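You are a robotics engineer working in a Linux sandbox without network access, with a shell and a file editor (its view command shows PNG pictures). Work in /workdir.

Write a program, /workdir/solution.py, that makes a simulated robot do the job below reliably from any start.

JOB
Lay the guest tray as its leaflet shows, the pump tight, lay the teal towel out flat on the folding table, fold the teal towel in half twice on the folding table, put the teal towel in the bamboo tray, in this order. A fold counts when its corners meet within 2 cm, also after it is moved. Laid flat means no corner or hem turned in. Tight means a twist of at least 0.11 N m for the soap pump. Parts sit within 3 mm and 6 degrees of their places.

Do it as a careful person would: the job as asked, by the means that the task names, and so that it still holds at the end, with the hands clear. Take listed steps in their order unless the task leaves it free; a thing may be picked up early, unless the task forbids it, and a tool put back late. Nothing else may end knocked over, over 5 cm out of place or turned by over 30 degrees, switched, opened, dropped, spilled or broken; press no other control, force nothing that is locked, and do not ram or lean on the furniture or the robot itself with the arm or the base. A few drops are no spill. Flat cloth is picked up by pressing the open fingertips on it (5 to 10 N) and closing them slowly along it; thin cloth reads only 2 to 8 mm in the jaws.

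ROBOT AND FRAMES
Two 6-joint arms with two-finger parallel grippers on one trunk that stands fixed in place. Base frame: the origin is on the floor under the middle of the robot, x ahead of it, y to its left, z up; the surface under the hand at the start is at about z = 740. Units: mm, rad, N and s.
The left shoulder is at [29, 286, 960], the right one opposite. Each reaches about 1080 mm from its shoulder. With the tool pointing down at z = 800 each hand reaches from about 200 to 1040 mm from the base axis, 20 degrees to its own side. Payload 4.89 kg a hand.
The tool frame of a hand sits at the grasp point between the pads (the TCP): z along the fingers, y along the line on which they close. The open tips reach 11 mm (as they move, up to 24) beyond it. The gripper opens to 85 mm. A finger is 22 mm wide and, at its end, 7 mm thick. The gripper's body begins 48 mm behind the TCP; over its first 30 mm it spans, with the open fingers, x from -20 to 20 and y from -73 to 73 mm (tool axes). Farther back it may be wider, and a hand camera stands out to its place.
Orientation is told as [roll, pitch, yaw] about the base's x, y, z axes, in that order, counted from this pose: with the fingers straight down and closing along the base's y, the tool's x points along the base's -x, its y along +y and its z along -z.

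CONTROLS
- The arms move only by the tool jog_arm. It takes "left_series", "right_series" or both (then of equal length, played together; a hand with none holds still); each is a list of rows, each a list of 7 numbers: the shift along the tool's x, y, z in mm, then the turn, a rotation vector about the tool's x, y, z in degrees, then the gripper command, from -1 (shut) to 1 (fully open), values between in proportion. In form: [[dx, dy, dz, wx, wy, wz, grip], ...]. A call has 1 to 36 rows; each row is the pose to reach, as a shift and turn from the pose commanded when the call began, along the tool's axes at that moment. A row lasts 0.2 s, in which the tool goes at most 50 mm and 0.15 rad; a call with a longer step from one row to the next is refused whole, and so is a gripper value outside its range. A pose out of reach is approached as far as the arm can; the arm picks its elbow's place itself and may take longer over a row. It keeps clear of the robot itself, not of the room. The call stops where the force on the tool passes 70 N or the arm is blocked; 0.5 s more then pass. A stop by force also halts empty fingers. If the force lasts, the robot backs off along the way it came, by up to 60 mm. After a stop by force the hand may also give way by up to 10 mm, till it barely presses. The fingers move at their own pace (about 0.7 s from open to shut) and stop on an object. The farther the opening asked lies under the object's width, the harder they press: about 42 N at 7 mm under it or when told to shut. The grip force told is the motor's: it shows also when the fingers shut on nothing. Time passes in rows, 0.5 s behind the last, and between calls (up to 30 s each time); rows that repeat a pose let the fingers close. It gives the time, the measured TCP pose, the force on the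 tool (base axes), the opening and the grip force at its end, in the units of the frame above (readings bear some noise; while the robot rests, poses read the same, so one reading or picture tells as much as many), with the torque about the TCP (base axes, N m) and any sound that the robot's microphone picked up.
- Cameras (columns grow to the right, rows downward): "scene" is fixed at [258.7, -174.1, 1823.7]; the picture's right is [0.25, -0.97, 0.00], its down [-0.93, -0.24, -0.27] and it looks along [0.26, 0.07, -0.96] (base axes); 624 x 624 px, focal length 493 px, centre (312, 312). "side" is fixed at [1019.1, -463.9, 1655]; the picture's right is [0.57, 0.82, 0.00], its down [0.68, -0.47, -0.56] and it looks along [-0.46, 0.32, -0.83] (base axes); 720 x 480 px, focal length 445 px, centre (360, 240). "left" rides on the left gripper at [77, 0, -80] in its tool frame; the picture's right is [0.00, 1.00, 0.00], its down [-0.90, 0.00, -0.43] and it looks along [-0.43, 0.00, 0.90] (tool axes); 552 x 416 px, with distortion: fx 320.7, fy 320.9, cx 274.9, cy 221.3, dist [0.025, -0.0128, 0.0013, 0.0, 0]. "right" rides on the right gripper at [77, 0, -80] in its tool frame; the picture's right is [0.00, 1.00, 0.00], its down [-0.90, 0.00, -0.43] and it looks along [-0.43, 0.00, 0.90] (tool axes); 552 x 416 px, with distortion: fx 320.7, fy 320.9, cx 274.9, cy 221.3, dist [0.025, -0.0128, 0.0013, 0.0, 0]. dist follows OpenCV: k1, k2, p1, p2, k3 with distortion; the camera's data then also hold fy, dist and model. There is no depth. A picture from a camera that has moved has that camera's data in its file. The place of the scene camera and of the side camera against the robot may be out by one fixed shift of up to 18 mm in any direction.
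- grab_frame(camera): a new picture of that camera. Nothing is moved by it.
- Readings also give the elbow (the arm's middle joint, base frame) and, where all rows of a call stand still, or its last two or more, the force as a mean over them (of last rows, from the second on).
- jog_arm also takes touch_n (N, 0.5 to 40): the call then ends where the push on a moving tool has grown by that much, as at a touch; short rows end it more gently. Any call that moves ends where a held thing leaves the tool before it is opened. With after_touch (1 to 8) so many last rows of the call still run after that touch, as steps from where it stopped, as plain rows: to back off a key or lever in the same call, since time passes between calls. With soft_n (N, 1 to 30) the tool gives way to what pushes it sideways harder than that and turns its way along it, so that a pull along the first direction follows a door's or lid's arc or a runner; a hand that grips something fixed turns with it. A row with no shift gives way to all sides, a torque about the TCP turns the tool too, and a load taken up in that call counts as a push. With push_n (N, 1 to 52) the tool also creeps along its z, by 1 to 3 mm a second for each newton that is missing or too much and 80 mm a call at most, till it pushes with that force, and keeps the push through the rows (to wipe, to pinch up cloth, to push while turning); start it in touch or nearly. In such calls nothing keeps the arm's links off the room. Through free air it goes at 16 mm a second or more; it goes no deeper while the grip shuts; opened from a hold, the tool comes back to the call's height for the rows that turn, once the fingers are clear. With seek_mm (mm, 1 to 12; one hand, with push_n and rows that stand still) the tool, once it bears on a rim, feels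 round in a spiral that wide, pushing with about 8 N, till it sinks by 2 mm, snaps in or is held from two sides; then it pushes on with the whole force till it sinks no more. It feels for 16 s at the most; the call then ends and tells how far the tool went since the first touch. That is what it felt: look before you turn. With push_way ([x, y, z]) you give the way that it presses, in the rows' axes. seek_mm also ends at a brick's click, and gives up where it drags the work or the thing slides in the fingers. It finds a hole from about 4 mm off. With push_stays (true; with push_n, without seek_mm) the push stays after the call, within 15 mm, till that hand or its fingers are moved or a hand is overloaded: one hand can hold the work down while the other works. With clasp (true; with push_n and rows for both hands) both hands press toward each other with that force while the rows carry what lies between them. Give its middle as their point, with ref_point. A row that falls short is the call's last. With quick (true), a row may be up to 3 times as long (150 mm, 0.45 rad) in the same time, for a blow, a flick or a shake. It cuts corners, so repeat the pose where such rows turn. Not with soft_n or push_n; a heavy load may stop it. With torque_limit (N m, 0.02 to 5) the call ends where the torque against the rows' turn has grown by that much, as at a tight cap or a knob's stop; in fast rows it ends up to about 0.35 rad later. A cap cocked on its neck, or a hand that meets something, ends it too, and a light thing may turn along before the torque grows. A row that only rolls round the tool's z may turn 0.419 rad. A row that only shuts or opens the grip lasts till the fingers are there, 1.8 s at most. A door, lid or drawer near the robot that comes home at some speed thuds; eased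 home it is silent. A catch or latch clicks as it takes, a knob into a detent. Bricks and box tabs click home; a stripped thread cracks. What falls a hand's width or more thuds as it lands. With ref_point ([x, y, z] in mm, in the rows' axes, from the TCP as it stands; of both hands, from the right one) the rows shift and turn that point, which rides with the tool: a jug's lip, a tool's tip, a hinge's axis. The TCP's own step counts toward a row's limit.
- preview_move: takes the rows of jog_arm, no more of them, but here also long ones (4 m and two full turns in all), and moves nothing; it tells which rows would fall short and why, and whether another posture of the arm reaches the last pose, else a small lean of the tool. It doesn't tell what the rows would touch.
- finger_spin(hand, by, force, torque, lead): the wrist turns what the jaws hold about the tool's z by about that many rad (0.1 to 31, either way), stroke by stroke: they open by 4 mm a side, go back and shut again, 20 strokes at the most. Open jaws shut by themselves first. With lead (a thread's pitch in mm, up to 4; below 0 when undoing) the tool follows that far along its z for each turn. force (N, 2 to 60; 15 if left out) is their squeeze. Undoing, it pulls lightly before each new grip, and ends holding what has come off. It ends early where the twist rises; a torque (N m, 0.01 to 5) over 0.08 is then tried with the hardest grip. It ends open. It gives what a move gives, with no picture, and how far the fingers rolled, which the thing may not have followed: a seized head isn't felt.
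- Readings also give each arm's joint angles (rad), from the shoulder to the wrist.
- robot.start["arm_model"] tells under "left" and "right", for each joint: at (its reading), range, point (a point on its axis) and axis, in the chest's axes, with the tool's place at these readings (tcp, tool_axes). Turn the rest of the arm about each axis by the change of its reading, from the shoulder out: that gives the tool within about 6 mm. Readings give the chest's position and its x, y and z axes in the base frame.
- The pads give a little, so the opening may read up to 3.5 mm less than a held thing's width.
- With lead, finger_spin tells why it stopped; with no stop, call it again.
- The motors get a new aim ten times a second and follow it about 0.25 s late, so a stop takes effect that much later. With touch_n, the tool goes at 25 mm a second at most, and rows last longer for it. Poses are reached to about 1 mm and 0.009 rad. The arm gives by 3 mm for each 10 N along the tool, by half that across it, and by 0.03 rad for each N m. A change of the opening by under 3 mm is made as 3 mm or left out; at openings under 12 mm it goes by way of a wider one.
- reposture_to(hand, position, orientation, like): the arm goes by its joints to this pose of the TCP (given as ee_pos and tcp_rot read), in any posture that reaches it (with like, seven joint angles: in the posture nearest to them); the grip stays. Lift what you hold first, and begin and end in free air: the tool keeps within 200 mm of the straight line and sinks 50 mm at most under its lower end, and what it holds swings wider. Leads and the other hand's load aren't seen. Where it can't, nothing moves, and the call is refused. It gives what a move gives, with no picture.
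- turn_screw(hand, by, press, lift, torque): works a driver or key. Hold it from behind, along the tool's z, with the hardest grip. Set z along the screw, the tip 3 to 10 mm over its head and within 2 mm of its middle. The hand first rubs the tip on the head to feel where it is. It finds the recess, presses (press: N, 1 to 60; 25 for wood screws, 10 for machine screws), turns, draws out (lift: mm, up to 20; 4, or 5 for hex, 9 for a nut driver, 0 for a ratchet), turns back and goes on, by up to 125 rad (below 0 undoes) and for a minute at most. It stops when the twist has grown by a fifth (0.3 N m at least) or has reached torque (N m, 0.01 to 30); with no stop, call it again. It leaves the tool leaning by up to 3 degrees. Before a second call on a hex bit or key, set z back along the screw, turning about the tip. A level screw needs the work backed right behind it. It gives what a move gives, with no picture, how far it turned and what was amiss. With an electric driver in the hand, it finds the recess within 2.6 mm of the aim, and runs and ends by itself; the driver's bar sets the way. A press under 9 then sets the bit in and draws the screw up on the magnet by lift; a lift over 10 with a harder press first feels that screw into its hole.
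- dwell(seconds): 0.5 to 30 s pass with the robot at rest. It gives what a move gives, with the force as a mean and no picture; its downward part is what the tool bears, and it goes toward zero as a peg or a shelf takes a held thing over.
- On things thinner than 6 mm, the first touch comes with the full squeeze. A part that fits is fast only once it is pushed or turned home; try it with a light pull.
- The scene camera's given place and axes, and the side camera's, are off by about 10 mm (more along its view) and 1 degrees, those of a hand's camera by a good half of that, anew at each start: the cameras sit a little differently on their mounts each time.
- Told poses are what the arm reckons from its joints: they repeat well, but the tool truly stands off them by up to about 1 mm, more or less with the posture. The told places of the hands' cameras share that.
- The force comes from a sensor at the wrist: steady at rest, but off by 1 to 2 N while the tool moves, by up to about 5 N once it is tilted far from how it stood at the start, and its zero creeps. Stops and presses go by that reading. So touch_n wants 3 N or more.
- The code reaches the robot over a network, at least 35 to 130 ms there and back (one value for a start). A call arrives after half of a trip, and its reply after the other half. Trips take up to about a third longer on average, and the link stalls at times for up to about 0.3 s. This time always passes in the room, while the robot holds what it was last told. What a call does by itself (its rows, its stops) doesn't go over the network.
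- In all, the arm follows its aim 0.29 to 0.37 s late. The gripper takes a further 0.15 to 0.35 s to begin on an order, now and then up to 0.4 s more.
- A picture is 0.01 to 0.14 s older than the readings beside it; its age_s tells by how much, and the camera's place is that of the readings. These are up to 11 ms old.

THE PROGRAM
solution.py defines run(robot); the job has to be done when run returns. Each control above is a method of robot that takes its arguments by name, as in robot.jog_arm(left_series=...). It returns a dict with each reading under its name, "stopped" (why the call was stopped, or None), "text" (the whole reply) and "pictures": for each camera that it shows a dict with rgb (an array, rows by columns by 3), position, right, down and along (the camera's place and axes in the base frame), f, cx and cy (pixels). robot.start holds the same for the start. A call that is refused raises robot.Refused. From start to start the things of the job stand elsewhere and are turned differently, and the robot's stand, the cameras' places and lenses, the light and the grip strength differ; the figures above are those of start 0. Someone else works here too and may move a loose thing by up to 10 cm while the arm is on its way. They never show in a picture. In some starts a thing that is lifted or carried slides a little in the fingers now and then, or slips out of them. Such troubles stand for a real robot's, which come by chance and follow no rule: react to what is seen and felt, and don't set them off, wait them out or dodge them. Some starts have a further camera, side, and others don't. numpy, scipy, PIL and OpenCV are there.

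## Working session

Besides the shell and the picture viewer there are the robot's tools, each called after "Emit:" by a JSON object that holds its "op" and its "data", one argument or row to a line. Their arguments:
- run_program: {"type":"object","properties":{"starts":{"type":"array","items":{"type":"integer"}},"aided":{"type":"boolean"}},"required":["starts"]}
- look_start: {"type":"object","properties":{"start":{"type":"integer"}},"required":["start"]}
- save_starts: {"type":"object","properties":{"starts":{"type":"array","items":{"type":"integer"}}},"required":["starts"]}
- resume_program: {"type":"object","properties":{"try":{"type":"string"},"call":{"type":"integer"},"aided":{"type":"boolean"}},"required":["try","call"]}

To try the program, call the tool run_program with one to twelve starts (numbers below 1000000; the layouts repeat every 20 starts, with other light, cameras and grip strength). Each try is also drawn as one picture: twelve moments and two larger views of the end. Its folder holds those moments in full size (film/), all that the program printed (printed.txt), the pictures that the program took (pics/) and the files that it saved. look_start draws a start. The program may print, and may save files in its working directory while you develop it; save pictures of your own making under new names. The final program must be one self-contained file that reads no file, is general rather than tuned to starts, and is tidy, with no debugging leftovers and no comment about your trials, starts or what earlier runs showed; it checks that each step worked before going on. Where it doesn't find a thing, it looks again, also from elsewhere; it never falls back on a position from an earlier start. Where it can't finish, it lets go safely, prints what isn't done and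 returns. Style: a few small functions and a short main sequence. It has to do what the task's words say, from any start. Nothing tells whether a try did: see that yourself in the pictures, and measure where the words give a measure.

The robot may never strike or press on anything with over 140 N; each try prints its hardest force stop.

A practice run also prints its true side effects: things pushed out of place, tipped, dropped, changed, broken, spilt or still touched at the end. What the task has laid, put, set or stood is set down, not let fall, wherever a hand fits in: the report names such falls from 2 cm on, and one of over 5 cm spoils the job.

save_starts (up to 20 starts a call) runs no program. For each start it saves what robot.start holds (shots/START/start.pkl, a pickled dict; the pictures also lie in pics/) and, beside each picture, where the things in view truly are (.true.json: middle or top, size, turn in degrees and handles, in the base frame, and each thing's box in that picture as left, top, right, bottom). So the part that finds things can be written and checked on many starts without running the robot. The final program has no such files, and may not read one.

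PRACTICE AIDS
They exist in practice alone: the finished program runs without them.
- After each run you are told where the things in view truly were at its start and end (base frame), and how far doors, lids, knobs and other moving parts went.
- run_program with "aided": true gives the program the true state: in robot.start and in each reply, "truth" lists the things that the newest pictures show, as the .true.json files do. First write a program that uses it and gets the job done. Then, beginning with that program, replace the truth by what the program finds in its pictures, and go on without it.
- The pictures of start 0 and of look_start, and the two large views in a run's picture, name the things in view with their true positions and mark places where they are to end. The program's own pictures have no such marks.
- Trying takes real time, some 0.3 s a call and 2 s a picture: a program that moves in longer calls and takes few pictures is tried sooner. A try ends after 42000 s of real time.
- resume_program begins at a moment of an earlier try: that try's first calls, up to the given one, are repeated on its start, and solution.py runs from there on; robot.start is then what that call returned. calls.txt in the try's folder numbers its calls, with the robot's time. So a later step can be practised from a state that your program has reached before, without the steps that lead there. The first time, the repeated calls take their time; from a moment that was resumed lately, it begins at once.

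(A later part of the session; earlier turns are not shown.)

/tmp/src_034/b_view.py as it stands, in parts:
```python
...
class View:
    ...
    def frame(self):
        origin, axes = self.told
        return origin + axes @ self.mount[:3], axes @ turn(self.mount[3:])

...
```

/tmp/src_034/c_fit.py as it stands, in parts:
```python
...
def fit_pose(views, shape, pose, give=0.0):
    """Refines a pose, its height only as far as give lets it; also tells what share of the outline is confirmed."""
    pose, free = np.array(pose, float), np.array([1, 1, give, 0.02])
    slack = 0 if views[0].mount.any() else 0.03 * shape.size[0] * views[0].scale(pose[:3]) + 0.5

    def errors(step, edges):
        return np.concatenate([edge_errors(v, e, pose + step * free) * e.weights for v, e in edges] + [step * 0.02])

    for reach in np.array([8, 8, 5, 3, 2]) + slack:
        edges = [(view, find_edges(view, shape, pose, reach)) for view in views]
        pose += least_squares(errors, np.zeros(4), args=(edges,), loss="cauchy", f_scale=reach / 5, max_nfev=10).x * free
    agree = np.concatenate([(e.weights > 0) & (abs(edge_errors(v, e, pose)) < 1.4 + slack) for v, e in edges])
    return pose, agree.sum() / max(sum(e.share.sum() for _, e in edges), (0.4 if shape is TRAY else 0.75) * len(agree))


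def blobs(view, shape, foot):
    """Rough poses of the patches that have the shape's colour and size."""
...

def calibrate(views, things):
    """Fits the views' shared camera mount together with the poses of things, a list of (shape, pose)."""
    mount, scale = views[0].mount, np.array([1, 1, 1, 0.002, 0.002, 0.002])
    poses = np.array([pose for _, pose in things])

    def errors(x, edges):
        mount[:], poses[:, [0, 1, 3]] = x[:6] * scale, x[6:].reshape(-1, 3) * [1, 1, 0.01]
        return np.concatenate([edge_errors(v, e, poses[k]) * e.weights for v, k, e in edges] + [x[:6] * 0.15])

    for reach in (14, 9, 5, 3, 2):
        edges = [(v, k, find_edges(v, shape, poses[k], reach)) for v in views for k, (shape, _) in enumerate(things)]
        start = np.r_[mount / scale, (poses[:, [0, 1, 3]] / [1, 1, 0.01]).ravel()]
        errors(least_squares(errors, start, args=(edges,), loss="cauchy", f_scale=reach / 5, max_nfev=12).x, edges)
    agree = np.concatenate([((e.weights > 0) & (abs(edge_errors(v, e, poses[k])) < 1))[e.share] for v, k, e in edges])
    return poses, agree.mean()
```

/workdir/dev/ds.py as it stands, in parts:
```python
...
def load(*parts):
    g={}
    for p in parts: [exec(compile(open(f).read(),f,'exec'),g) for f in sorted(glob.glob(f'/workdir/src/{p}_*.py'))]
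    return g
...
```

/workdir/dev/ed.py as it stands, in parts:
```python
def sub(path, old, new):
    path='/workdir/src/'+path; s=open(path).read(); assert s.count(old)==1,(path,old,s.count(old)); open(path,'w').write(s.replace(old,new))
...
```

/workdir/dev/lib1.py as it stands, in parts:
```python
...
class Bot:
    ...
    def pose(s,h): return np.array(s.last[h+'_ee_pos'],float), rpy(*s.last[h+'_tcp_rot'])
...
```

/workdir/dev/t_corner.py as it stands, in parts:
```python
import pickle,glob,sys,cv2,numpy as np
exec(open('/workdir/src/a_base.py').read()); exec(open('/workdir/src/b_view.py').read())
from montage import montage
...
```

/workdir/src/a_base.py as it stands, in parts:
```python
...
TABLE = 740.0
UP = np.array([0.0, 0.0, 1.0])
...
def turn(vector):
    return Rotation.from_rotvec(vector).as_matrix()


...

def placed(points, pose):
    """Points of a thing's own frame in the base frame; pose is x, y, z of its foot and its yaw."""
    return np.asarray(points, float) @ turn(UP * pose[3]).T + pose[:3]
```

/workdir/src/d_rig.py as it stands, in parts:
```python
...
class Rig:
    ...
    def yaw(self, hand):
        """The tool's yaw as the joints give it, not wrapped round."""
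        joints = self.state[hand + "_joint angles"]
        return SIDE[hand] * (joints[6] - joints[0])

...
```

```bash
cd /workdir && cat src/h_outline.py src/i_cloth.py src/j_towel.py
```

```text
# ---------------------------------------------------------------- seeing the towel

Tip = namedtuple("Tip", "point way angle")
SHEET = 300.0


def teal(view):
    """A level that is above zero where the picture shows the towel."""
    tint = tints(view)
    tint -= table_tint(tint[view.clear])
    return np.minimum(-0.27 - tint[..., 0], tint[..., 1] + 0.2)


def footprint(views, cells, height):
    """The largest patch of cells that is teal in all the pictures that show it, and the cells that are shown."""
    level = np.full(cells.shape[:2], np.inf)
    for view in views:
        pixels = view.project(np.insert(cells, 2, TABLE + height, axis=2))
        level = np.where(view.sample(view.clear, pixels) > 0.99, np.minimum(level, view.sample(teal(view), pixels)), level)
    labels, count = ndimage.label(ndimage.binary_opening((level > 0) & (level < np.inf), iterations=2))
    patch = labels == 1 + np.argmax(np.bincount(labels.ravel(), minlength=count + 2)[1:])
    return ndimage.binary_fill_holes(patch), level < np.inf


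def border(patch, cells):
    """The patch's outline, anticlockwise, as points 2 mm apart."""
    contour = max(cv2.findContours(np.uint8(patch), cv2.RETR_EXTERNAL, cv2.CHAIN_APPROX_NONE)[0], key=len)[:, 0]
    points = ndimage.gaussian_filter1d(cells[contour[:, 1], contour[:, 0]], 1.5, axis=0, mode="wrap")
    points = points[::int(np.sign(cv2.contourArea(np.float32(points), True)))]
    along = np.cumsum(norm(points - np.roll(points, 1, 0), axis=1))
    return np.array([np.interp(np.arange(0, along[-1], 2), along, each, period=along[-1]) for each in points.T]).T


def area(outline):
    return cv2.contourArea(np.float32(outline))


def tips(outline):
    """The outline's sharp points, each with the way in which it points and its angle."""
    ahead, behind = (np.roll(outline, steps, 0) - outline for steps in (-18, 18))
    angle = (bearing(behind.T) - bearing(ahead.T)) % (2 * np.pi)
    sharp = np.flatnonzero((angle == ndimage.minimum_filter1d(angle, 21, mode="wrap")) & (angle < 2.35))
    return [Tip(outline[k], -unit(unit(ahead[k]) + unit(behind[k])), angle[k]) for k in sharp]


def pair_poses(middle, z, gap, angle=0.0):
    """The hands on either side of middle, with their cameras outward."""
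    return {hand: (at(middle + SIDE[hand] * gap / 2 * across(heading(angle)), z), tool_axes(angle - SIDE[hand] * np.pi / 2))
            for hand in HANDS}


def see_towel(rig, height=4.0):
    """The towel's outline from both hand cameras; looks over the whole table if need be."""
    for _ in range(4):
        middle = rig.places["towel"]
        rig.opening = {hand: 85.0 for hand in HANDS}
        rig.follow({hand: (at(rig.position(hand), max(rig.position(hand)[2], CLEAR)), None) for hand in HANDS},
                   pair_poses(middle, TABLE + 420, 280))
        cells = table_grid(middle, 330, 1.5)
        patch, shown = footprint([rig.look(hand) for hand in HANDS], cells, height)
        if patch.sum() < 4000:
            patch, cells = footprint(overview(rig), CELLS, 20)[0], CELLS
            rig.places["towel"] = cells[patch].mean(0) if patch.any() else middle
            continue
        rig.places["towel"] = cells[patch].mean(0)
        if ndimage.binary_erosion(shown, iterations=3)[patch].all() and norm(rig.places["towel"] - middle) < 90:
            return border(patch, cells)
    raise Trouble("the towel is not to be seen")


def choose_spot(rig):
    """Notes where the table is free, and the middle of the widest free square that both hands reach."""
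    towel = footprint(overview(rig), CELLS, 10)[0]
    covered = ndimage.binary_dilation(towel, iterations=8) & ndimage.binary_closing(rig.bare | towel, iterations=6)
    rig.free = room(ndimage.binary_closing(rig.bare | (covered & (rig.free > 0)), iterations=2))
    spare = np.min([spare_reach(hand, np.insert(CELLS, 2, CLEAR, axis=2)) for hand in HANDS], 0)
    worth = ndimage.distance_transform_cdt(rig.free) * CELL + np.minimum(spare - 145, 0)
    worth = ndimage.gaussian_filter(worth - 2 * (CELLS[..., 0] - far_limit(rig) + 150).clip(0), 12)
    rig.spot = CELLS[np.unravel_index(worth.argmax(), worth.shape)] + [0, 6]
    rig.places["towel"] = CELLS[towel].mean(0) if towel.any() else rig.spot


def room_at(rig, points):
    """How far the nearest of these points is from whatever else stands on the table, or from its edge."""
    return ndimage.map_coordinates(rig.free, ((points - CELLS[0, 0]) / CELL).T, order=1).min()


def square_of(outline):
    """The middle, side lengths and heading of the smallest rectangle round the outline."""
    middle, sides, angle = cv2.minAreaRect(np.float32(outline))
    quarters = round(angle / 90)
    return np.array(middle), np.roll(sides, quarters), np.radians(angle - 90 * quarters)


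def corners(outline):
    """The outline's outermost points: near right, far right, far left, near left."""
    angle = square_of(outline)[2]
    return np.array([outline[np.argmax(outline @ heading(angle + eighth * np.pi / 4))] for eighth in (-3, -1, 1, 3)])


def top_corner(view, guess, ways, height, depth=100):
    """The corner of the topmost layer near guess, and the corner of the whole pile; ways point outward along the hems."""
    span = np.arange(-depth, 40, 0.5)
    own = np.stack(np.meshgrid(span, span, indexing="ij"), -1)
    pixels = view.project(np.insert(guess + own @ ways, 2, TABLE + height, axis=2))
    towel = (view.sample(teal(view), pixels) > 0) & (view.sample(view.clear, pixels) > 0.99)
    grey = np.log(view.sample(view.rgb, pixels).mean(2) + 10)
    sharp = ndimage.gaussian_gradient_magnitude(grey - ndimage.gaussian_filter(grey, 6), 1.4)
    faces = ndimage.label(ndimage.minimum_filter(towel & (sharp < 4.5 * np.median(sharp[towel])), 11))[0]
    inner = np.bincount(faces[:80, :80].ravel(), minlength=2)[1:]
    if inner.max() < 500:
        raise Trouble("the towel's corner is not to be seen")
    face = own[faces == 1 + inner.argmax()]
    top = face[face.sum(1).argmax()] + 4.5
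    return guess + top @ ways, guess + own[ndimage.minimum_filter(towel, 5) & (own > top - 25).all(2)].max(0) @ ways


# ---------------------------------------------------------------- handling cloth

Grip = namedtuple("Grip", "tip point yaw level")


def shifted(poses, way):
    return {hand: (position + way, axes) for hand, (position, axes) in poses.items()}


def raised(rig, hands, z):
    return {hand: (at(rig.position(hand), z), None) for hand in hands}


def set_jaws(rig, hands, opening, wait=0, **options):
    """Opens or shuts these hands together, after standing still for wait rows."""
    rows = {hand + "_series": [[0] * 6 + [width / 42.5 - 1] for width in [rig.opening[hand]] * wait + [opening] * 2]
            for hand in hands}
    rig.opening.update({hand: opening for hand in hands})
    rig.jog(**rows, **options)


def pinch(rig, poses, opening):
    """Presses the open fingertips on the cloth under these poses, shuts them and lifts a little."""
    if len(poses) == 1:
        rig.park(OTHER[next(iter(poses))])
    rig.opening.update({hand: opening for hand in poses})
    rig.follow(*({hand: (at(position, z), axes) for hand, (position, axes) in poses.items()} for z in (CLEAR + 30, TABLE + 75)))
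    for hand, (position, axes) in poses.items():
        if norm(rig.position(hand) - at(position, TABLE + 75)) > 12:
            raise Trouble("the arm does not get there")
        rig.move(hand, at(position, TABLE + 5), axes, touch_n=4)
    set_jaws(rig, poses, 0, wait=2, push_n=7)
    note("pinched", [(rig.position(hand)[2], rig.width(hand)) for hand in poses])
    if min(rig.width(hand) for hand in poses) < 1.5:
        raise Trouble("the fingers did not get the cloth")


def release(rig, hands, opening):
    set_jaws(rig, hands, opening, wait=2)
    rig.follow({hand: (at(rig.position(hand), max(rig.position(hand)[2], CLEAR)), None) for hand in hands}, pace=20)


def lay(rig, poses, way, hang):
    """Draws the cloth, which hangs down by hang, along way onto the table, till the hands are at poses; lets go."""
    run = next((run for run in range(hang + 25, 0, -10) if all(
        spare_reach(hand, position + at(-way * run, hang + 40)) > 5 for hand, (position, _) in poses.items())), 0)
    rig.follow(shifted(poses, at(-way * run, hang + 40)), pace=30)
    rig.follow(shifted(poses, at(-way * (run - 15), hang + 5)), shifted(poses, at(-way * 15, 10)), poses, pace=20)
    release(rig, poses, 55)


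def hand_fits(rig, point, yaw):
    """Whether the fingers find free table at point, and the hand keeps clear of the bottle and its pump."""
    axes = tool_axes(yaw)[:2, :2].T
    fingers, hull = np.array(list(product((-13, 13), (-32, 32)))), np.array([[0, 0], [85, 0], [0, 50], [0, -50]])
    return room_at(rig, point + fingers @ axes) > 4 and norm(point + hull @ axes - neck(rig)[:2], axis=1).min() > 62


def tip_grip(rig, hand, tip, angle):
    """Where and at what yaw the hand pinches a tip, and its yaw beside the other hand; None if it does not fit."""
    point = tip.point - 15 * tip.way
    for slant, level in product((0, 0.7, -0.7), -SIDE[hand] * np.array([1, -1]) * np.pi / 2):
        yaw = wrap(bearing(tip.way) + np.pi / 2 + slant, np.pi, level + angle)
        if abs(yaw - swing(hand, point)) < 2.8 and spare_reach(hand, at(point, CLEAR)) > 30 and hand_fits(rig, point, yaw):
            return Grip(tip, point, yaw, level)


def pair_grips(rig, pair):
    """Both hands' grips on a pair of tips, or None."""
    left, right = sorted(pair, key=lambda tip: -tip.point[1])
    angle = bearing(left.point - right.point) - np.pi / 2
    grips = {"left": tip_grip(rig, "left", left, angle), "right": tip_grip(rig, "right", right, angle)}
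    return grips if all(grips.values()) and norm(left.point - right.point) > 215 else None


def pair_worth(grips):
    """How much the two tips look like neighbouring corners."""
    pair = [grips[hand].tip for hand in HANDS]
    line = pair[0].point - pair[1].point
    slants = [np.arccos(np.clip(sign * unit(line) @ tip.way, -1, 1)) for sign, tip in zip((1, -1), pair)]
    return -abs(norm(line) - 295) / 30 - sum(abs(slant - np.pi / 4) for slant in slants) - sum(abs(tip.angle - 1.6) for tip in pair)


def stretch(rig):
    """Parts the hands till the cloth between them is taut; gives their distance."""
    way = unit(rig.position("left") - rig.position("right"))
    middle = (rig.position("left") + rig.position("right")) / 2
    rig.follow({hand: (middle + SIDE[hand] * 190 * way, None) for hand in HANDS}, touch_n=4)
    return norm(rig.position("left") - rig.position("right"))


def spread(rig, grips):
    """Lifts the towel by two tips, stretches it between them and lays it on the work spot."""
    pinch(rig, {hand: (grip.point, tool_axes(grip.yaw)) for hand, grip in grips.items()}, 45)
    rig.follow(raised(rig, HANDS, TABLE + 380), pace=25)
    rig.follow({hand: (at(rig.spot + [0, SIDE[hand] * 105], TABLE + 380), tool_axes(grips[hand].level)) for hand in HANDS}, pace=30)
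    gap = stretch(rig) - 4
    note("stretched", gap, [rig.width(hand) for hand in HANDS])
    slant, hang, ahead = (0.8, 210, 0) if gap > 310 else (0, 280, 124)
    way = heading(slant) * np.sign(across(grips["right"].point - grips["left"].point) @ sum(grip.tip.way for grip in grips.values()))
    lay(rig, {hand: (position, tool_axes(grips[hand].level + slant))
              for hand, (position, _) in pair_poses(rig.spot + ahead * way, TABLE + 30, min(gap, 365), slant).items()}, way, hang)


def draw_out(rig, hand):
    """Lifts the towel that this hand holds and draws it out aslant over the work spot."""
    way = heading(-SIDE[hand] * 0.75 * np.pi)
    rig.follow(raised(rig, [hand], TABLE + 450), pace=25)
    lay(rig, {hand: (at(rig.spot + 140 * way, TABLE + 40), tool_axes(-SIDE[hand] * np.pi / 4))}, way, 360)


def shake_out(rig, point):
    pinch(rig, {nearer_hand(point): (point, tool_axes())}, 45)
    draw_out(rig, nearer_hand(point))


def loose_end(rig, outline):
    """A point of the towel where the hand fits, as near to a tip as may be."""
    middle = outline.mean(0)
    ends = [tip.point for tip in sorted(tips(outline), key=lambda tip: tip.angle)] + list(outline[::15])
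    points = [middle + share * (end - middle) for share in (0.85, 0.6) for end in ends]
    return next((point for point in points if hand_fits(rig, point, 0)), middle)


def put_down_towel(rig):
    """Lays the towel on the work spot if a hand still holds it, and opens both hands."""
    hand = max(HANDS, key=lambda each: rig.width(each) * (rig.opening[each] == 0))
    release(rig, [OTHER[hand]], 55)
    if rig.opening[hand] == 0 and rig.width(hand) > 1.5:
        rig.park(OTHER[hand])
        draw_out(rig, hand)
    else:
        release(rig, [hand], 55)


# ---------------------------------------------------------------- flattening, folding and laying in the towel

COMPARTMENT = (-46, 0, 20)
SHEAR = 11.0
UNROLL = {"left": 14.0, "right": 21.0, "both layers": 17.0}


def sides_of(outline):
    ends = corners(outline)
    return norm(np.roll(ends, -1, 0) - ends, axis=1)


def spread_of(points):
    return max(norm(a - b) for a, b in combinations(points, 2))


def is_flat(rig, outline):
    """Whether the towel lies open, squarely and on nothing but the table, with room for a finger on its right."""
    ends = corners(outline)
    sharp = sum(tip.angle < 2.08 and norm(ends - tip.point, axis=1).min() < 8 for tip in tips(outline))
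    skew = abs(norm(ends[0] - ends[2]) - norm(ends[1] - ends[3]))
    inner = 0.96 * outline + 0.04 * outline.mean(0) + [10, 0]
    beside = ends[0] + np.outer([0.18, 0.28], ends[1] - ends[0]) - [0, 16]
    note("flat?", sharp, sides_of(outline), area(outline) / SHEET ** 2, skew, square_of(outline)[2], room_at(rig, inner), room_at(rig, beside))
    return (sharp == 4 and sides_of(outline).min() > 0.94 * SHEET and area(outline) > 0.96 * SHEET ** 2 and skew < 25
            and abs(square_of(outline)[2]) < 0.2 and room_at(rig, np.r_[inner, beside]) > 2)


def flatten(rig):
    """Lifts and lays the towel, each time by the tips most like two corners, till it lies flat."""
    for lift in range(14):
        outline = see_towel(rig)
        if is_flat(rig, outline):
            return outline
        choices = list(filter(None, (pair_grips(rig, pair) for pair in combinations(tips(outline), 2))))
        if choices and (lift % 5 < 4 or area(outline) > 0.7 * SHEET ** 2):
            record(rig, outline, pair=[tuple(g.tip) for g in max(choices, key=pair_worth).values()], act=2)
            spread(rig, max(choices, key=pair_worth))
        else:
            record(rig, outline, act=1)
            shake_out(rig, loose_end(rig, outline))
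    raise Trouble("the towel does not come to lie flat")


def edge_poses(points, way, ahead, z, roll):
    """The hands at points moved along way, closing along way, their fingertips trailing by roll."""
    axes = turn(roll * at(across(way), 0)) @ tool_axes(bearing(way) - np.pi / 2 + np.pi * (len(points) > 1))
    return {hand: (at(point + ahead * way, TABLE + z), axes) for hand, point in points.items()}


def lift_edge(rig, grips, way, roll, opening):
    """Scoops up an edge at grips and carries it most of the way over; gives the hands' pictures from there."""
    pinch(rig, edge_poses(grips, way, 0, 0, roll), opening)
    rig.follow(*(edge_poses(grips, way, ahead, z, 0) for ahead, z in ((10, 70), (60, 110), (120, 130), (185, 100))), pace=15)
    return {hand: rig.look(hand) for hand in grips}


def land_edge(rig, goals, way, z):
    """Lets go of the held edge low over goals, from where it unrolls along way."""
    rig.follow(edge_poses(goals, way, -20, z + 25, 0.2), edge_poses(goals, way, 0, z, 0.3), pace=15)
    release(rig, goals, 75)


def fold_toward(rig, outline):
    """Brings the far hem onto the near one; gives the lower and the upper corners on both sides.

    The upper layer is sheared to the left by half of what it gains as the inner layer of the next fold.
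    """
    near_right, far_right, far_left, near_left = corners(outline)
    far, near = {"left": far_left, "right": far_right}, {"left": near_left, "right": near_right}
    way = -heading(square_of(outline)[2])
    views = lift_edge(rig, {hand: far[hand] + 13 * way + SIDE[hand] * 20 * across(way) for hand in HANDS}, way, -0.06, 45)
    ways = {hand: np.array([way, -SIDE[hand] * across(way)]) for hand in HANDS}
    lower = {hand: top_corner(views[hand], near[hand] - 15 * way, ways[hand], 6, 50)[0] for hand in HANDS}
    left = unit(lower["left"] - lower["right"])
    middle, way = (lower["left"] + lower["right"]) / 2, across(left)
    half = (norm(far_left - far_right) + norm(lower["left"] - lower["right"])) / 4 - 20
    land_edge(rig, {hand: middle + (SHEAR + SIDE[hand] * half) * left - (13 + UNROLL[hand]) * way for hand in HANDS}, way, 50)
    rig.opening = {hand: 85.0 for hand in HANDS}
    rig.follow(pair_poses(middle - 20 * way, TABLE + 130, 155, bearing(-way)))
    return lower, {hand: top_corner(rig.look(hand), lower[hand], ways[hand], 13)[0] for hand in HANDS}


def fold_across(rig, lower, upper):
    """Brings the right end onto the left one; gives the four corners from the bottom up."""
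    start, end = ((lower[side] + upper[side]) / 2 for side in ("right", "left"))
    way = unit(end - start)
    ways = np.array([across(way), way])
    grip = start - 69 * across(way) + (19 + (lower["right"] - start) @ way) * way
    view = lift_edge(rig, {"right": grip}, way, -0.17, 55)["right"]
    moved = top_corner(view, upper["left"] - 30 * way, ways, 13, 50)[0] - upper["left"]
    end = end + moved
    land_edge(rig, {"right": grip + end - start - (2 * (grip - start) @ way + UNROLL["both layers"]) * way}, way, 53)
    rig.opening["right"] = 85
    rig.move("right", *view_pose(at(end - 25 * way - 25 * across(way), TABLE + 15), 230, bearing(way) - np.pi / 2, 0.2))
    top = top_corner(rig.look("right"), end, ways, 25)[0]
    third = top + (upper["right"] - lower["right"]) @ ways.T * [1, -1] @ ways + 21 * way
    return np.array([lower["left"] + moved, upper["left"] + moved, third, top])


def lay_in(rig, outline):
    """Draws the folded towel by its spine over the tray's rim into the large compartment."""
    tray = view_tray(rig)
    near_right, far_right, far_left, near_left = corners(outline)
    way = across(unit(far_right - near_right))
    pinch(rig, edge_poses({"right": (near_right + far_right) / 2}, way, 16, 0, -0.17), 60)
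    rig.follow(raised(rig, ["right"], TABLE + 80), pace=20)
    path = [(-46, 135, 78), (-46, -38, 72), (-46, -55, 45)]
    rig.follow(*({"right": (placed(point, tray), tool_axes(tray[3]))} for point in path), pace=20)
    release(rig, ["right"], 60)
    rig.places["towel"] = placed(COMPARTMENT, tray)[:2]


def in_compartment(points, tray):
    return (abs((points - placed(COMPARTMENT, tray)[:2]) @ turn(UP * tray[3])[:2, :2]) < (110, 107)).all(-1)


def check_in_tray(rig):
    """The top corner of the towel in the tray, and how far the other layers stand out beyond it."""
    tray = view_tray(rig)
    rig.free = np.maximum(rig.free, room(in_compartment(CELLS, tray)))
    view = rig.glance("right", placed(COMPARTMENT, tray), 330, tray[3], 0.1)
    cells = table_grid(placed(COMPARTMENT, tray), 200, 1.5)
    patch = footprint([view], cells, 20)[0]
    if not (0.2 < patch.sum() * (1.5 / SHEET) ** 2 < 0.31 and in_compartment(cells[patch], tray).all()):
        raise Trouble("the folded towel does not lie in the large compartment")
    ways = np.array([-heading(tray[3]), across(heading(tray[3]))])
    corner = cells[patch][np.argmax(cells[patch] @ ways.sum(0))]
    top, pile = top_corner(rig.glance("right", placed([-85, 40, 20], tray), 250, tray[3], 0.2), corner, ways, 28)
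    record(rig, border(patch, cells), act="tray", gap=(pile - top) @ ways.T)
    return top, norm(pile - top + 3 * ways.sum(0))


def demand_fold(rig, corner, miss, limit):
    """Opens the towel again by its near left corner if its corners miss each other by too much."""
    note("fold", miss, limit)
    if miss > limit:
        shake_out(rig, corner + [30, -30])
        raise Trouble("the towel's corners do not meet")


def fold_and_stow(rig, limits):
    """Flattens the towel, folds it twice and lays it in the tray, measuring the folds after each move."""
    limit = next(limits)
    choose_spot(rig)
    outline = flatten(rig)
    record(rig, outline, act="flat")
    lower, upper = fold_toward(rig, outline)
    record(rig, outline, act="fold1", lower=lower, upper=upper)
    demand_fold(rig, upper["left"], max(norm(upper[side] - lower[side]) for side in HANDS), limit + 1)
    pile = fold_across(rig, lower, upper)
    record(rig, outline, act="fold2", pile=pile)
    demand_fold(rig, pile[-1], spread_of(pile), limit + 1)
    rig.places["towel"] = pile[-1] + [70, -70]
    lay_in(rig, see_towel(rig, 14))
    demand_fold(rig, *check_in_tray(rig), limit)
```

```bash
cd /workdir; cat dev/build.sh dev/full.py dev/dbg.py dev/rec.py dev/final.py; ls runs | tail -8
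```

```text
#!/bin/bash
# no argument: final program; "full": all sources plus aids; else: sources without main, aids and the files
cd /workdir
if [ "$1" = full ]; then cat src/*.py dev/dbg.py dev/rec.py dev/full.py "${@:2}" > solution.py
elif [ -n "$1" ]; then cat $(ls src/*.py | grep -v z_main) dev/dbg.py "$@" > solution.py
else python3 dev/final.py > solution.py; fi
python3 -c "import ast;ast.parse(open('/workdir/solution.py').read())"

SHOTS=[]
def shot(rig,tag,hands,**k):
    return {h:rig.look(h) for h in hands}
_record=record
def record(rig,outline,**k):
    if getattr(rig,'tw',None) is None: return
    _record(rig,outline,**k)
    if k.get('act') in ('fold1','fold2','tray'):
        c=np.array(rig.tw['own_corners'])[:,:2]; d=np.sort([norm(a-b) for a,b in combinations(c,2)])
        note('TRUE',k['act'],d[1] if k['act']=='fold1' else d[-1])


# ---- development aids
import pickle
def log(*a):
    with open('log.txt','a') as f: print(*[np.round(x,2).tolist() if isinstance(x,(np.ndarray,float,np.floating)) else x for x in a],file=f)
def st(rig,h,tag=''):
    l=rig.state; log(tag,h,'t',l['time_s'],l[h+'_ee_pos'],l[h+'_tcp_rot'],'F',l[h+'_wrist_force'],'T',l[h+'_ft_torque'],'w',l[h+'_gripper_width'],l[h+'_grasp_force'],(l['stopped'] or '')[:90],{k:v for k,v in l.items() if 'sound' in k or 'heard' in k} or '')
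TRUTH={}
def truth(rig,cam='scene'):
    r=rig.robot.grab_frame(camera=cam); t=r.get('truth') or []
    for x in (t['things'] if isinstance(t,dict) else t):
        if 'centre' in x: TRUTH[x['name']]=x
    return TRUTH
def tpose(t): return np.array([*t['centre'][:2],t['foot_top_z'][0],np.radians(t['yaw']+90)])
def tshow(rig,*names,cam='scene'):
    truth(rig,cam)
    for n in names: log('  truth',n,{k:v for k,v in TRUTH.get(n,{}).items() if k not in('name','size','box')})
RIG=[]
def note(*a): log('%6.1f'%RIG[0].state['time_s'],*a)
_init=Rig.__init__
def _i(s,r): _init(s,r); RIG[:]=[s]
Rig.__init__=_i
def tbrief(rig,*names,cam='scene'):
    truth(rig,cam)
    for n in names:
        t=TRUTH.get(n)
        if t: log('   truth',n,t['centre'],'yaw',t['yaw']+90,'tilt',t.get('tilt'),t['foot_top_z'])
_note=note
def note(*a):
    _note(*a)
    if a[0] in ('stroke','dropped') or (a[0]=='sought' and len(a)>3):
        rig=RIG[0]; h=min(HANDS,key=lambda h:rig.position(h)[2]); truth(rig,h); t=TRUTH['soap pump']; b=TRUTH['square soap bottle']
        log('       pump',np.round(np.array(t['centre'][:2])+8.5*heading(np.radians(t['yaw']+90))-b['centre'][:2],0),'yaw',wrap(t['yaw']-b['yaw'],360),'tilt',t['tilt'],t['foot_top_z'],'bottle',b['centre'],np.round(rig.position(h)[:2]-b['centre'][:2],1))


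DATA=[]
_look=Rig.look
def look(rig,hand):
    r=rig.robot.grab_frame(camera=hand); t=r.get('truth') or []
    rig.tw=next((x for x in (t['things'] if isinstance(t,dict) else t) if x['name']=='teal towel'),getattr(rig,'tw',None))
    v=View(r['pictures'][hand],rig.mount[hand],shut=rig.width(hand)<40); rig.views=getattr(rig,'views',[])[-1:]+[v]
    return v
Rig.look=look
def record(rig,outline,**k):
    spot=outline.mean(0) if k.get('act')=='tray' else rig.spot; cells=table_grid(spot,300,1.5); ims=[]
    for v in rig.views:
        px=v.project(np.insert(cells,2,TABLE+4,axis=2)); ims.append(np.uint8(v.sample(v.rgb,px)*(v.sample(v.clear,px)>0.99)[...,None]))
    DATA.append(dict(outline=outline,spot=spot,tw=rig.tw,ims=ims,t=rig.state['time_s'],**k)); pickle.dump(DATA,open('data.pkl','wb'))
    DATA[-1]['views']=[(v.told,v.mount.copy(),v.focal,v.centre,np.uint8(v.rgb)) for v in rig.views]
    pickle.dump(DATA,open('data.pkl','wb'))
    note('seen',k.get('act'),'open',rig.tw['lies_open'],'top',rig.tw['top_z'],'sides',np.round(sides_of(outline)),np.array(rig.tw['own_corners']).astype(int).tolist())
import glob,re
s=''.join(open(f).read() for f in sorted(glob.glob('/workdir/src/*.py')))
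print(re.sub(r'(?m)^ *(note|record)\(.*\n','',s),end='')
035_start65
035_start66
035_start67
035_start68
035_start69
035_start70
035_start73
035_start77
```

```bash
cd /workdir && cat dev/logs.sh; grep -h "locate" runs/035_start*/log.txt | awk '{print $3, $NF}' | sort | awk '{a[$1]=a[$1]" "$2} END{for(k in a) print k, a[k]}'; grep -h "on bottle" runs/035_start*/log.txt; grep -h -A1 "dropped" runs/035_start*/log.txt | cut -c1-170
```

```text
#!/bin/bash
# usage: logs.sh RUN [egrep pattern] [width]
for d in $(ls -d /workdir/runs/$1_start* | sort -V); do echo "== ${d##*/}"; grep -v "^{" $d/log.txt | grep -E "${2:-.}" | cut -c1-${3:-150}; done
dish  0.0 0.97 1.0 1.0 1.0 1.0 1.0 1.0 1.0 1.0 1.0 1.0 1.0 1.0 1.0 1.0
bottle  0.64 0.69 0.71 0.76 0.8 0.81 0.86 0.86 0.88 0.88 0.89 0.89 0.9 0.91 0.91 0.91
soap  0.83 0.91 0.94 0.99 1.0 1.0 1.0 1.0 1.0 1.0 1.0 1.0 1.0 1.0 1.0 1.0 1.0 1.0 1.0 1.0 1.0 1.0 1.0 1.0 1.0 1.0
 271.0 on bottle [0.09, 1.35, 27.0] 10.23 0.46
 338.6 on bottle [0.01, 0.24, 27.0] -19.44 0.45
 283.7 on bottle [0.39, 0.44, 27.0] -26.52 0.57
 387.5 on bottle [-0.39, 0.51, 27.0] 9.9 0.66
 321.3 on bottle [-0.51, -0.43, 27.0] -81.28 0.54
 285.9 on bottle [-0.64, 0.72, 27.0] 12.43 0.56
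 273.4 on bottle [-0.02, -0.36, 27.0] -21.24 0.59
 281.0 on bottle [-0.4, -0.75, 27.0] 7.37 0.55
 530.2 on bottle [0.35, -0.23, 27.0] -85.61 0.55
 338.6 on bottle [-0.08, -0.81, 27.0] -19.53 0.56
 427.9 on bottle [-0.33, 1.19, 27.0] -0.72 0.54
 388.2 on bottle [1.06, -0.75, 27.0] 10.33 0.55
 174.1 dropped [0.15, 0.15, 0.5] [-0.5, 0.4, 0.3]
       pump [0.0, 0.0] yaw 7.0 tilt 0 [777.0, 872.0] bottle [678.0, -416.0, 789.0] [2.0, -0.1]
--
 238.0 dropped [-0.33, -0.12, 4.9] [-0.4, -0.1, 0.8]
       pump [-1.0, -0.0] yaw 6.0 tilt 0 [781.0, 875.0] bottle [752.0, -189.0, 789.0] [0.3, -0.9]
--
 171.2 dropped [0.32, -0.13, 4.7] [-0.1, 0.4, 0.9]
       pump [0.0, 0.0] yaw 6.0 tilt 0 [781.0, 875.0] bottle [663.0, -200.0, 789.0] [0.0, -0.2]
--
 283.4 dropped [-0.31, 0.16, 2.2] [0.5, 1.5, 0.8]
       pump [0.0, -0.0] yaw 6.0 tilt 0 [777.0, 871.0] bottle [674.0, -503.0, 789.0] [-0.2, -0.2]
--
 217.6 dropped [0.2, -0.04, 6.9] [0.3, 0.8, -0.2]
       pump [-0.0, 2.0] yaw 9.0 tilt 1 [781.0, 876.0] bottle [600.0, -319.0, 789.0] [0.0, 1.4]
--
 179.9 dropped [-0.5, 0.31, 0.0] [-0.8, 0.7, 0.5]
       pump [1.0, -0.0] yaw 4.0 tilt 0 [777.0, 871.0] bottle [537.0, -182.0, 789.0] [0.4, 0.0]
--
 165.8 dropped [0.02, 0.4, 3.9] [-0.4, -0.2, 0.7]
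       pump [1.0, 1.0] yaw 0.0 tilt 0 [781.0, 875.0] bottle [696.0, -183.0, 789.0] [0.2, 0.8]
--
 168.5 dropped [-0.09, -0.34, 0.5] [1.0, 0.1, 0.3]
       pump [-1.0, 0.0] yaw 4.0 tilt 1 [777.0, 872.0] bottle [606.0, -352.0, 789.0] [-1.4, 0.9]
--
 423.9 dropped [0.5, -0.43, 3.5] [0.4, 0.3, 0.9]
       pump [0.0, 1.0] yaw -2.0 tilt 1 [781.0, 876.0] bottle [586.0, -250.0, 789.0] [0.8, 1.2]
--
 235.2 dropped [-0.28, -0.12, 3.3] [-1.0, -0.3, 0.1]
       pump [-1.0, -0.0] yaw -2.0 tilt 2 [780.0, 876.0] bottle [669.0, -283.0, 789.0] [-1.3, -0.5]
--
 321.0 dropped [0.06, -0.08, 6.1] [-0.1, -0.3, 0.9]
       pump [1.0, -1.0] yaw 11.0 tilt 1 [781.0, 876.0] bottle [748.0, -298.0, 789.0] [0.1, -1.1]
--
 287.8 dropped [0.13, -0.16, 0.7] [-0.5, -0.7, 1.2]
       pump [0.0, 1.0] yaw 8.0 tilt 1 [777.0, 872.0] bottle [633.0, -313.0, 789.0] [0.9, 1.0]
```

```bash
cd /workdir/dev && cat > t_f1.py <<'E'
import pickle,glob,numpy as np
from numpy.linalg import norm
for f in sorted(glob.glob('../runs/035_start*/data.pkl')):
    D=pickle.load(open(f,'rb'))
    for d in D:
        if d.get('act')=='fold1':
            c=np.array(d['tw']['own_corners']); lo,up=d['lower'],d['upper']
            left=(lo['left']-lo['right']); left/=norm(left); way=np.array([-left[1],left[0]])
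            out=[]
            for h in('left','right'):
                k=np.argsort(norm(c[:,:2]-lo[h],axis=1))[:2]; k=k[np.argsort(c[k,2])]
                t=c[k[1],:2]-c[k[0],:2]; e=up[h]-lo[h]
                out+=[t@way,t@left,norm(t),e@way,e@left,norm(e)]
            print(f.split('/')[2],np.round(out).astype(int))
E
python3 t_f1.py; grep -h -E "TRUE| fold " ../runs/035_start*/log.txt | awk '{printf "%s ", $2" "$3" "$4; if ($2=="fold") print ""}' | sort | head -90
```

```text
035_start60 [ -9   4  10 -10   5  11   0  18  18  -4  21  22]
035_start60 [ 0  9  9  1  9  9  8  7 11  9 12 15]
035_start61 [ 1  4  4  1  3  3  3 11 11  2 10 10]
035_start62 [ -1   8   8  -1   9   9 -19 -18  26  18  17  25]
035_start62 [-2 14 14 -1 14 15  9 11 14  7 12 14]
035_start62 [-9  8 12 -7 10 13  9 18 20  8 20 21]
035_start62 [-1 13 13  0 11 11  1  7  7  2  9 10]
035_start63 [ 3  8  9  3  9  9 22 12 25 21 14 25]
035_start63 [-13   6  14 -12  10  15  -3   8   8  -5   8  10]
035_start63 [-1 11 11 -3 12 12  5  9 10  5  9 10]
035_start65 [17  4 17 15  2 15 17 12 21 16 15 22]
035_start65 [12 -3 12 12 -1 12 -1  6  6 -2  6  6]
035_start65 [ 1  8  8  8 11 14  9  9 13 11 15 18]
035_start67 [ 1  6  6  0  4  4  9 11 14  9 13 16]
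035_start68 [ -5  15  16  -8  15  17 -22 -12  26  20  14  24]
035_start68 [ 1 11 11 -1 13 13 11  8 13  9  7 11]
035_start69 [-1  9  9 -2 10 11 -5  4  6 -2  8  8]
035_start69 [-1  9  9 -3 10 11 -2  6  6 -4  5  7]
035_start69 [-3 11 11 -2 11 11  0 10 10 -3 10 10]
035_start70 [10  9 13 12 12 17  4  7  8  3  8  9]
035_start70 [-3  8  9 -3  9  9 -2  2  3  0  6  6]
035_start70 [ 0  7  7 -1 11 11  4  3  5  3  3  5]
035_start70 [ -4   5   6  -4  10  11 -22 -15  26  19  18  26]
035_start70 [-5  8  9 -3  9  9  7 13 15  9 12 15]
035_start73 [-4  9 10 -5 11 12  9 18 20  6 16 17]
035_start77 [ 3  7  8  3 12 13 -3  2  4 -4  5  6]
035_start77 [-3  7  8 -2  7  7 20 16 26 18 16 24]
035_start77 [2 4 4 2 4 5 2 7 8 0 5 5]
035_start77 [ 2  8  8  3 11 11  7  4  8  8  7 11]
TRUE fold1 10.63 fold 15.24 18.23 
TRUE fold1 11.05 fold 12.37 18.69 
TRUE fold1 11.4 fold 10.2 18.0 
TRUE fold1 11.4 fold 10.79 18.46 
TRUE fold1 12.37 fold 12.01 18.23 
TRUE fold1 12.73 fold 18.31 18.46 
TRUE fold1 13.04 fold 11.0 18.92 
TRUE fold1 13.45 fold 12.54 18.23 
TRUE fold1 13.45 fold 17.36 18.0 
TRUE fold1 13.89 fold 15.24 18.23 
TRUE fold1 14.14 fold 15.81 18.0 
TRUE fold1 14.32 fold 14.53 18.46 
TRUE fold1 14.76 fold 14.71 18.92 
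TRUE fold1 18.0 fold 21.78 18.0 
TRUE fold1 20.12 fold 17.27 18.0 
TRUE fold1 20.12 fold 21.08 18.69 
TRUE fold1 20.59 fold 22.3 18.0 
TRUE fold1 25.06 fold 25.24 18.0 
TRUE fold1 25.55 fold 24.13 18.0 
TRUE fold1 25.81 fold 23.75 18.23 
TRUE fold1 26.17 fold 24.76 18.0 
TRUE fold1 26.4 fold 26.16 18.69 
TRUE fold1 7.0 fold 10.55 18.46 
TRUE fold1 7.62 fold 12.85 18.0 
TRUE fold1 7.62 fold 5.02 18.69 
TRUE fold1 8.25 fold 11.28 18.92 
TRUE fold1 8.54 fold 9.49 18.23 
TRUE fold1 9.0 fold 10.69 18.0 
TRUE fold1 9.06 fold 10.92 18.23 
TRUE fold2 10.2 fold 18.08 18.46 
TRUE fold2 10.63 fold 12.8 18.92 
TRUE fold2 13.04 fold 13.04 18.92 
TRUE fold2 13.6 fold 18.66 18.0 
TRUE fold2 13.93 fold 13.57 18.69 
TRUE fold2 14.32 fold 13.33 18.23 
TRUE fold2 14.32 fold 16.25 18.92 
TRUE fold2 15.13 fold 13.15 18.46 
TRUE fold2 15.13 fold 23.84 18.46 
TRUE fold2 16.16 fold 17.72 18.23 
TRUE fold2 17.03 fold 13.77 18.0 
TRUE fold2 19.24 fold 24.77 18.69 
TRUE fold2 20.81 fold 19.28 18.46 
TRUE fold2 23.26 fold 24.65 18.23 
TRUE fold2 24.02 fold 26.79 18.23 
TRUE fold2 25.71 fold 25.55 18.23 
TRUE fold2 25.94 fold 28.76 18.23 
TRUE fold2 26.17 fold 43.29 18.0 
TRUE fold2 27.02 fold 26.42 18.0 
TRUE fold2 8.25 fold 11.12 18.0 
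TRUE fold2 9.22 fold 11.79 18.0 
TRUE tray 10.0 fold 11.51 17.69 
TRUE tray 10.05 fold 9.96 17.92 
TRUE tray 10.82 fold 13.51 17.92 
TRUE tray 12.37 fold 12.78 17.92 
TRUE tray 13.34 fold 14.58 17.46 
TRUE tray 13.42 fold 13.89 17.23 
TRUE tray 14.04 fold 13.87 17.23 
TRUE tray 14.14 fold 15.04 17.0 
TRUE tray 14.32 fold 13.42 17.46 
TRUE tray 7.0 fold 8.49 17.0 
TRUE tray 9.49 fold 10.12 17.0 
```

```bash
cd /workdir/dev && cp -r ../src /tmp/src_035 && cat > /tmp/p1.py <<'E'
from ed import *
sub('a_base.py','''    """Points of a thing's own frame in the base frame; pose is x, y, z of its foot and its yaw."""
    return np.asarray(points, float) @ turn(UP * pose[3]).T + pose[:3]
''','''    """Points of a thing's own frame in the base frame."""
    return np.asarray(points, float) @ axes_of(pose).T + pose[:3]
''')
sub('a_base.py','''def placed(''','''def axes_of(pose):
    """A pose is x, y, z of a thing's foot, its yaw and, if it leans, its pitch and roll."""
    return Rotation.from_euler("ZYX", [*pose[3:], 0, 0][:3]).as_matrix()


def placed(''')
sub('c_fit.py','''np.array([1, 1, give, 0.02])''','''np.array([1, 1, give, 0.02, 0.02, 0.02])[:len(pose)]''')
sub('c_fit.py','''least_squares(errors, np.zeros(4), args''','''least_squares(errors, 0 * free, args''')
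sub('c_fit.py','''def calibrate(''','''def toppled(shape):
    """The shape as it is when it lies on one of its sides, with its top or bottom toward x."""
    x, y, z = shape.size
    return [shape._replace(size=size, mouth=0) for size in sorted({(z, x, y), (z, y, x)})]


def fit_part(views, shape, guess):
    """The shape as it rests, upright or else leaning or toppled, with its pose and the confirmed share of its outline."""
    fits = [(shape, *fit_pose(views, shape, start, 1)) for start in [guess] + blobs(views[0], shape, TABLE + 6)]
    if max(share for _, _, share in fits) < 0.8:
        fits += [(way, *fit_pose(views, way, np.r_[start, 0, 0], 1))
                 for way in [shape] + toppled(shape) for start in blobs(views[0], way, TABLE + 6)]
    return max(fits, key=lambda fit: fit[2] - 0.1 * (len(fit[1]) > 4) - 0.1 * norm(fit[1][4:]))


def calibrate(''')
E
cat ed.py; python3 /tmp/p1.py 2>&1 || PYTHONPATH=. python3 /tmp/p1.py; cat ds.py | head -40; ls ../runs/035_start60/pics | head; ls ../runs/035_start60/pics | wc -l; cat ../runs/035_start60/pics/$(ls ../runs/035_start60/pics | grep json | sed -n 12p)
```

```text
def sub(path, old, new):
    path='/workdir/src/'+path; s=open(path).read(); assert s.count(old)==1,(path,old,s.count(old)); open(path,'w').write(s.replace(old,new))
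def cut(path, start, end, new):
    path='/workdir/src/'+path; s=open(path).read(); a=s.index(start); b=s.index(end,a) if end else len(s); open(path,'w').write(s[:a]+new+s[b:])
Traceback (most recent call last):
  File "/tmp/p1.py", line 1, in <module>
    from ed import *
ModuleNotFoundError: No module named 'ed'
import pickle,glob,sys,numpy as np
np.set_printoptions(precision=2,suppress=True,linewidth=220)
def load(*parts):
    g={}
    for p in parts: [exec(compile(open(f).read(),f,'exec'),g) for f in sorted(glob.glob(f'/workdir/src/{p}_*.py'))]
    return g
def datasets():
    for f in sorted(glob.glob('/workdir/runs/008*/data.pkl')):
        D=pickle.load(open(f,'rb')); T={}
        for d in D:
            for x in d['truth']:
                if 'centre' in x: T[x['name']]=x
                elif x['name']=='folding table': T['table']=x
        yield f[-12:-9],D,T
def tpose(t): return np.array([*t['centre'][:2],t['foot_top_z'][0],np.radians(t['yaw']+90)])
NAMES={'bamboo tray':'bamboo tray','bottle':'square soap bottle','dish':'soap dish','soap':'guest soap'}
import json,re,cv2
def run_views(g,run,hand):
    "all pictures of a hand in a run as (call, View), with the logged mount"
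    m=np.zeros(6)
    try:
        x=re.findall(r'calibration %s \S+ (\[.*?\])'%hand,open(f'/workdir/runs/{run}/log.txt').read())
        if x: m=np.array(eval(x[-1]))/[1,1,1,1000,1000,1000]
    except FileNotFoundError: pass
    out={}
    for f in sorted(glob.glob(f'/workdir/runs/{run}/pics/*_{hand}.png')):
        out[int(f.split('/')[-1].split('_')[0])]=(f,m)
    return out
def mkview(g,fm,**k):
    f,m=fm; p=json.load(open(f[:-4]+'.json')); p['rgb']=cv2.imread(f)[...,::-1]; return g['View'](p,m,**k)
000_left.json
000_left.png
000_right.json
000_right.png
000_scene.json
000_scene.png
000_side.json
000_side.png
002_left.json
002_left.png
202
{"position": [529.4, -529.9, 1181.9], "right": [-0.9325, 0.3611, -0.0062], "down": [0.3227, 0.841, 0.4344], "along": [0.1621, 0.4031, -0.9007], "f": 320.7, "cx": 274.9, "cy": 221.3, "fy": 320.9, "dist": [0.025, -0.0128, 0.0013, 0.0, 0], "model": "radial", "age_s": 0.031}
```

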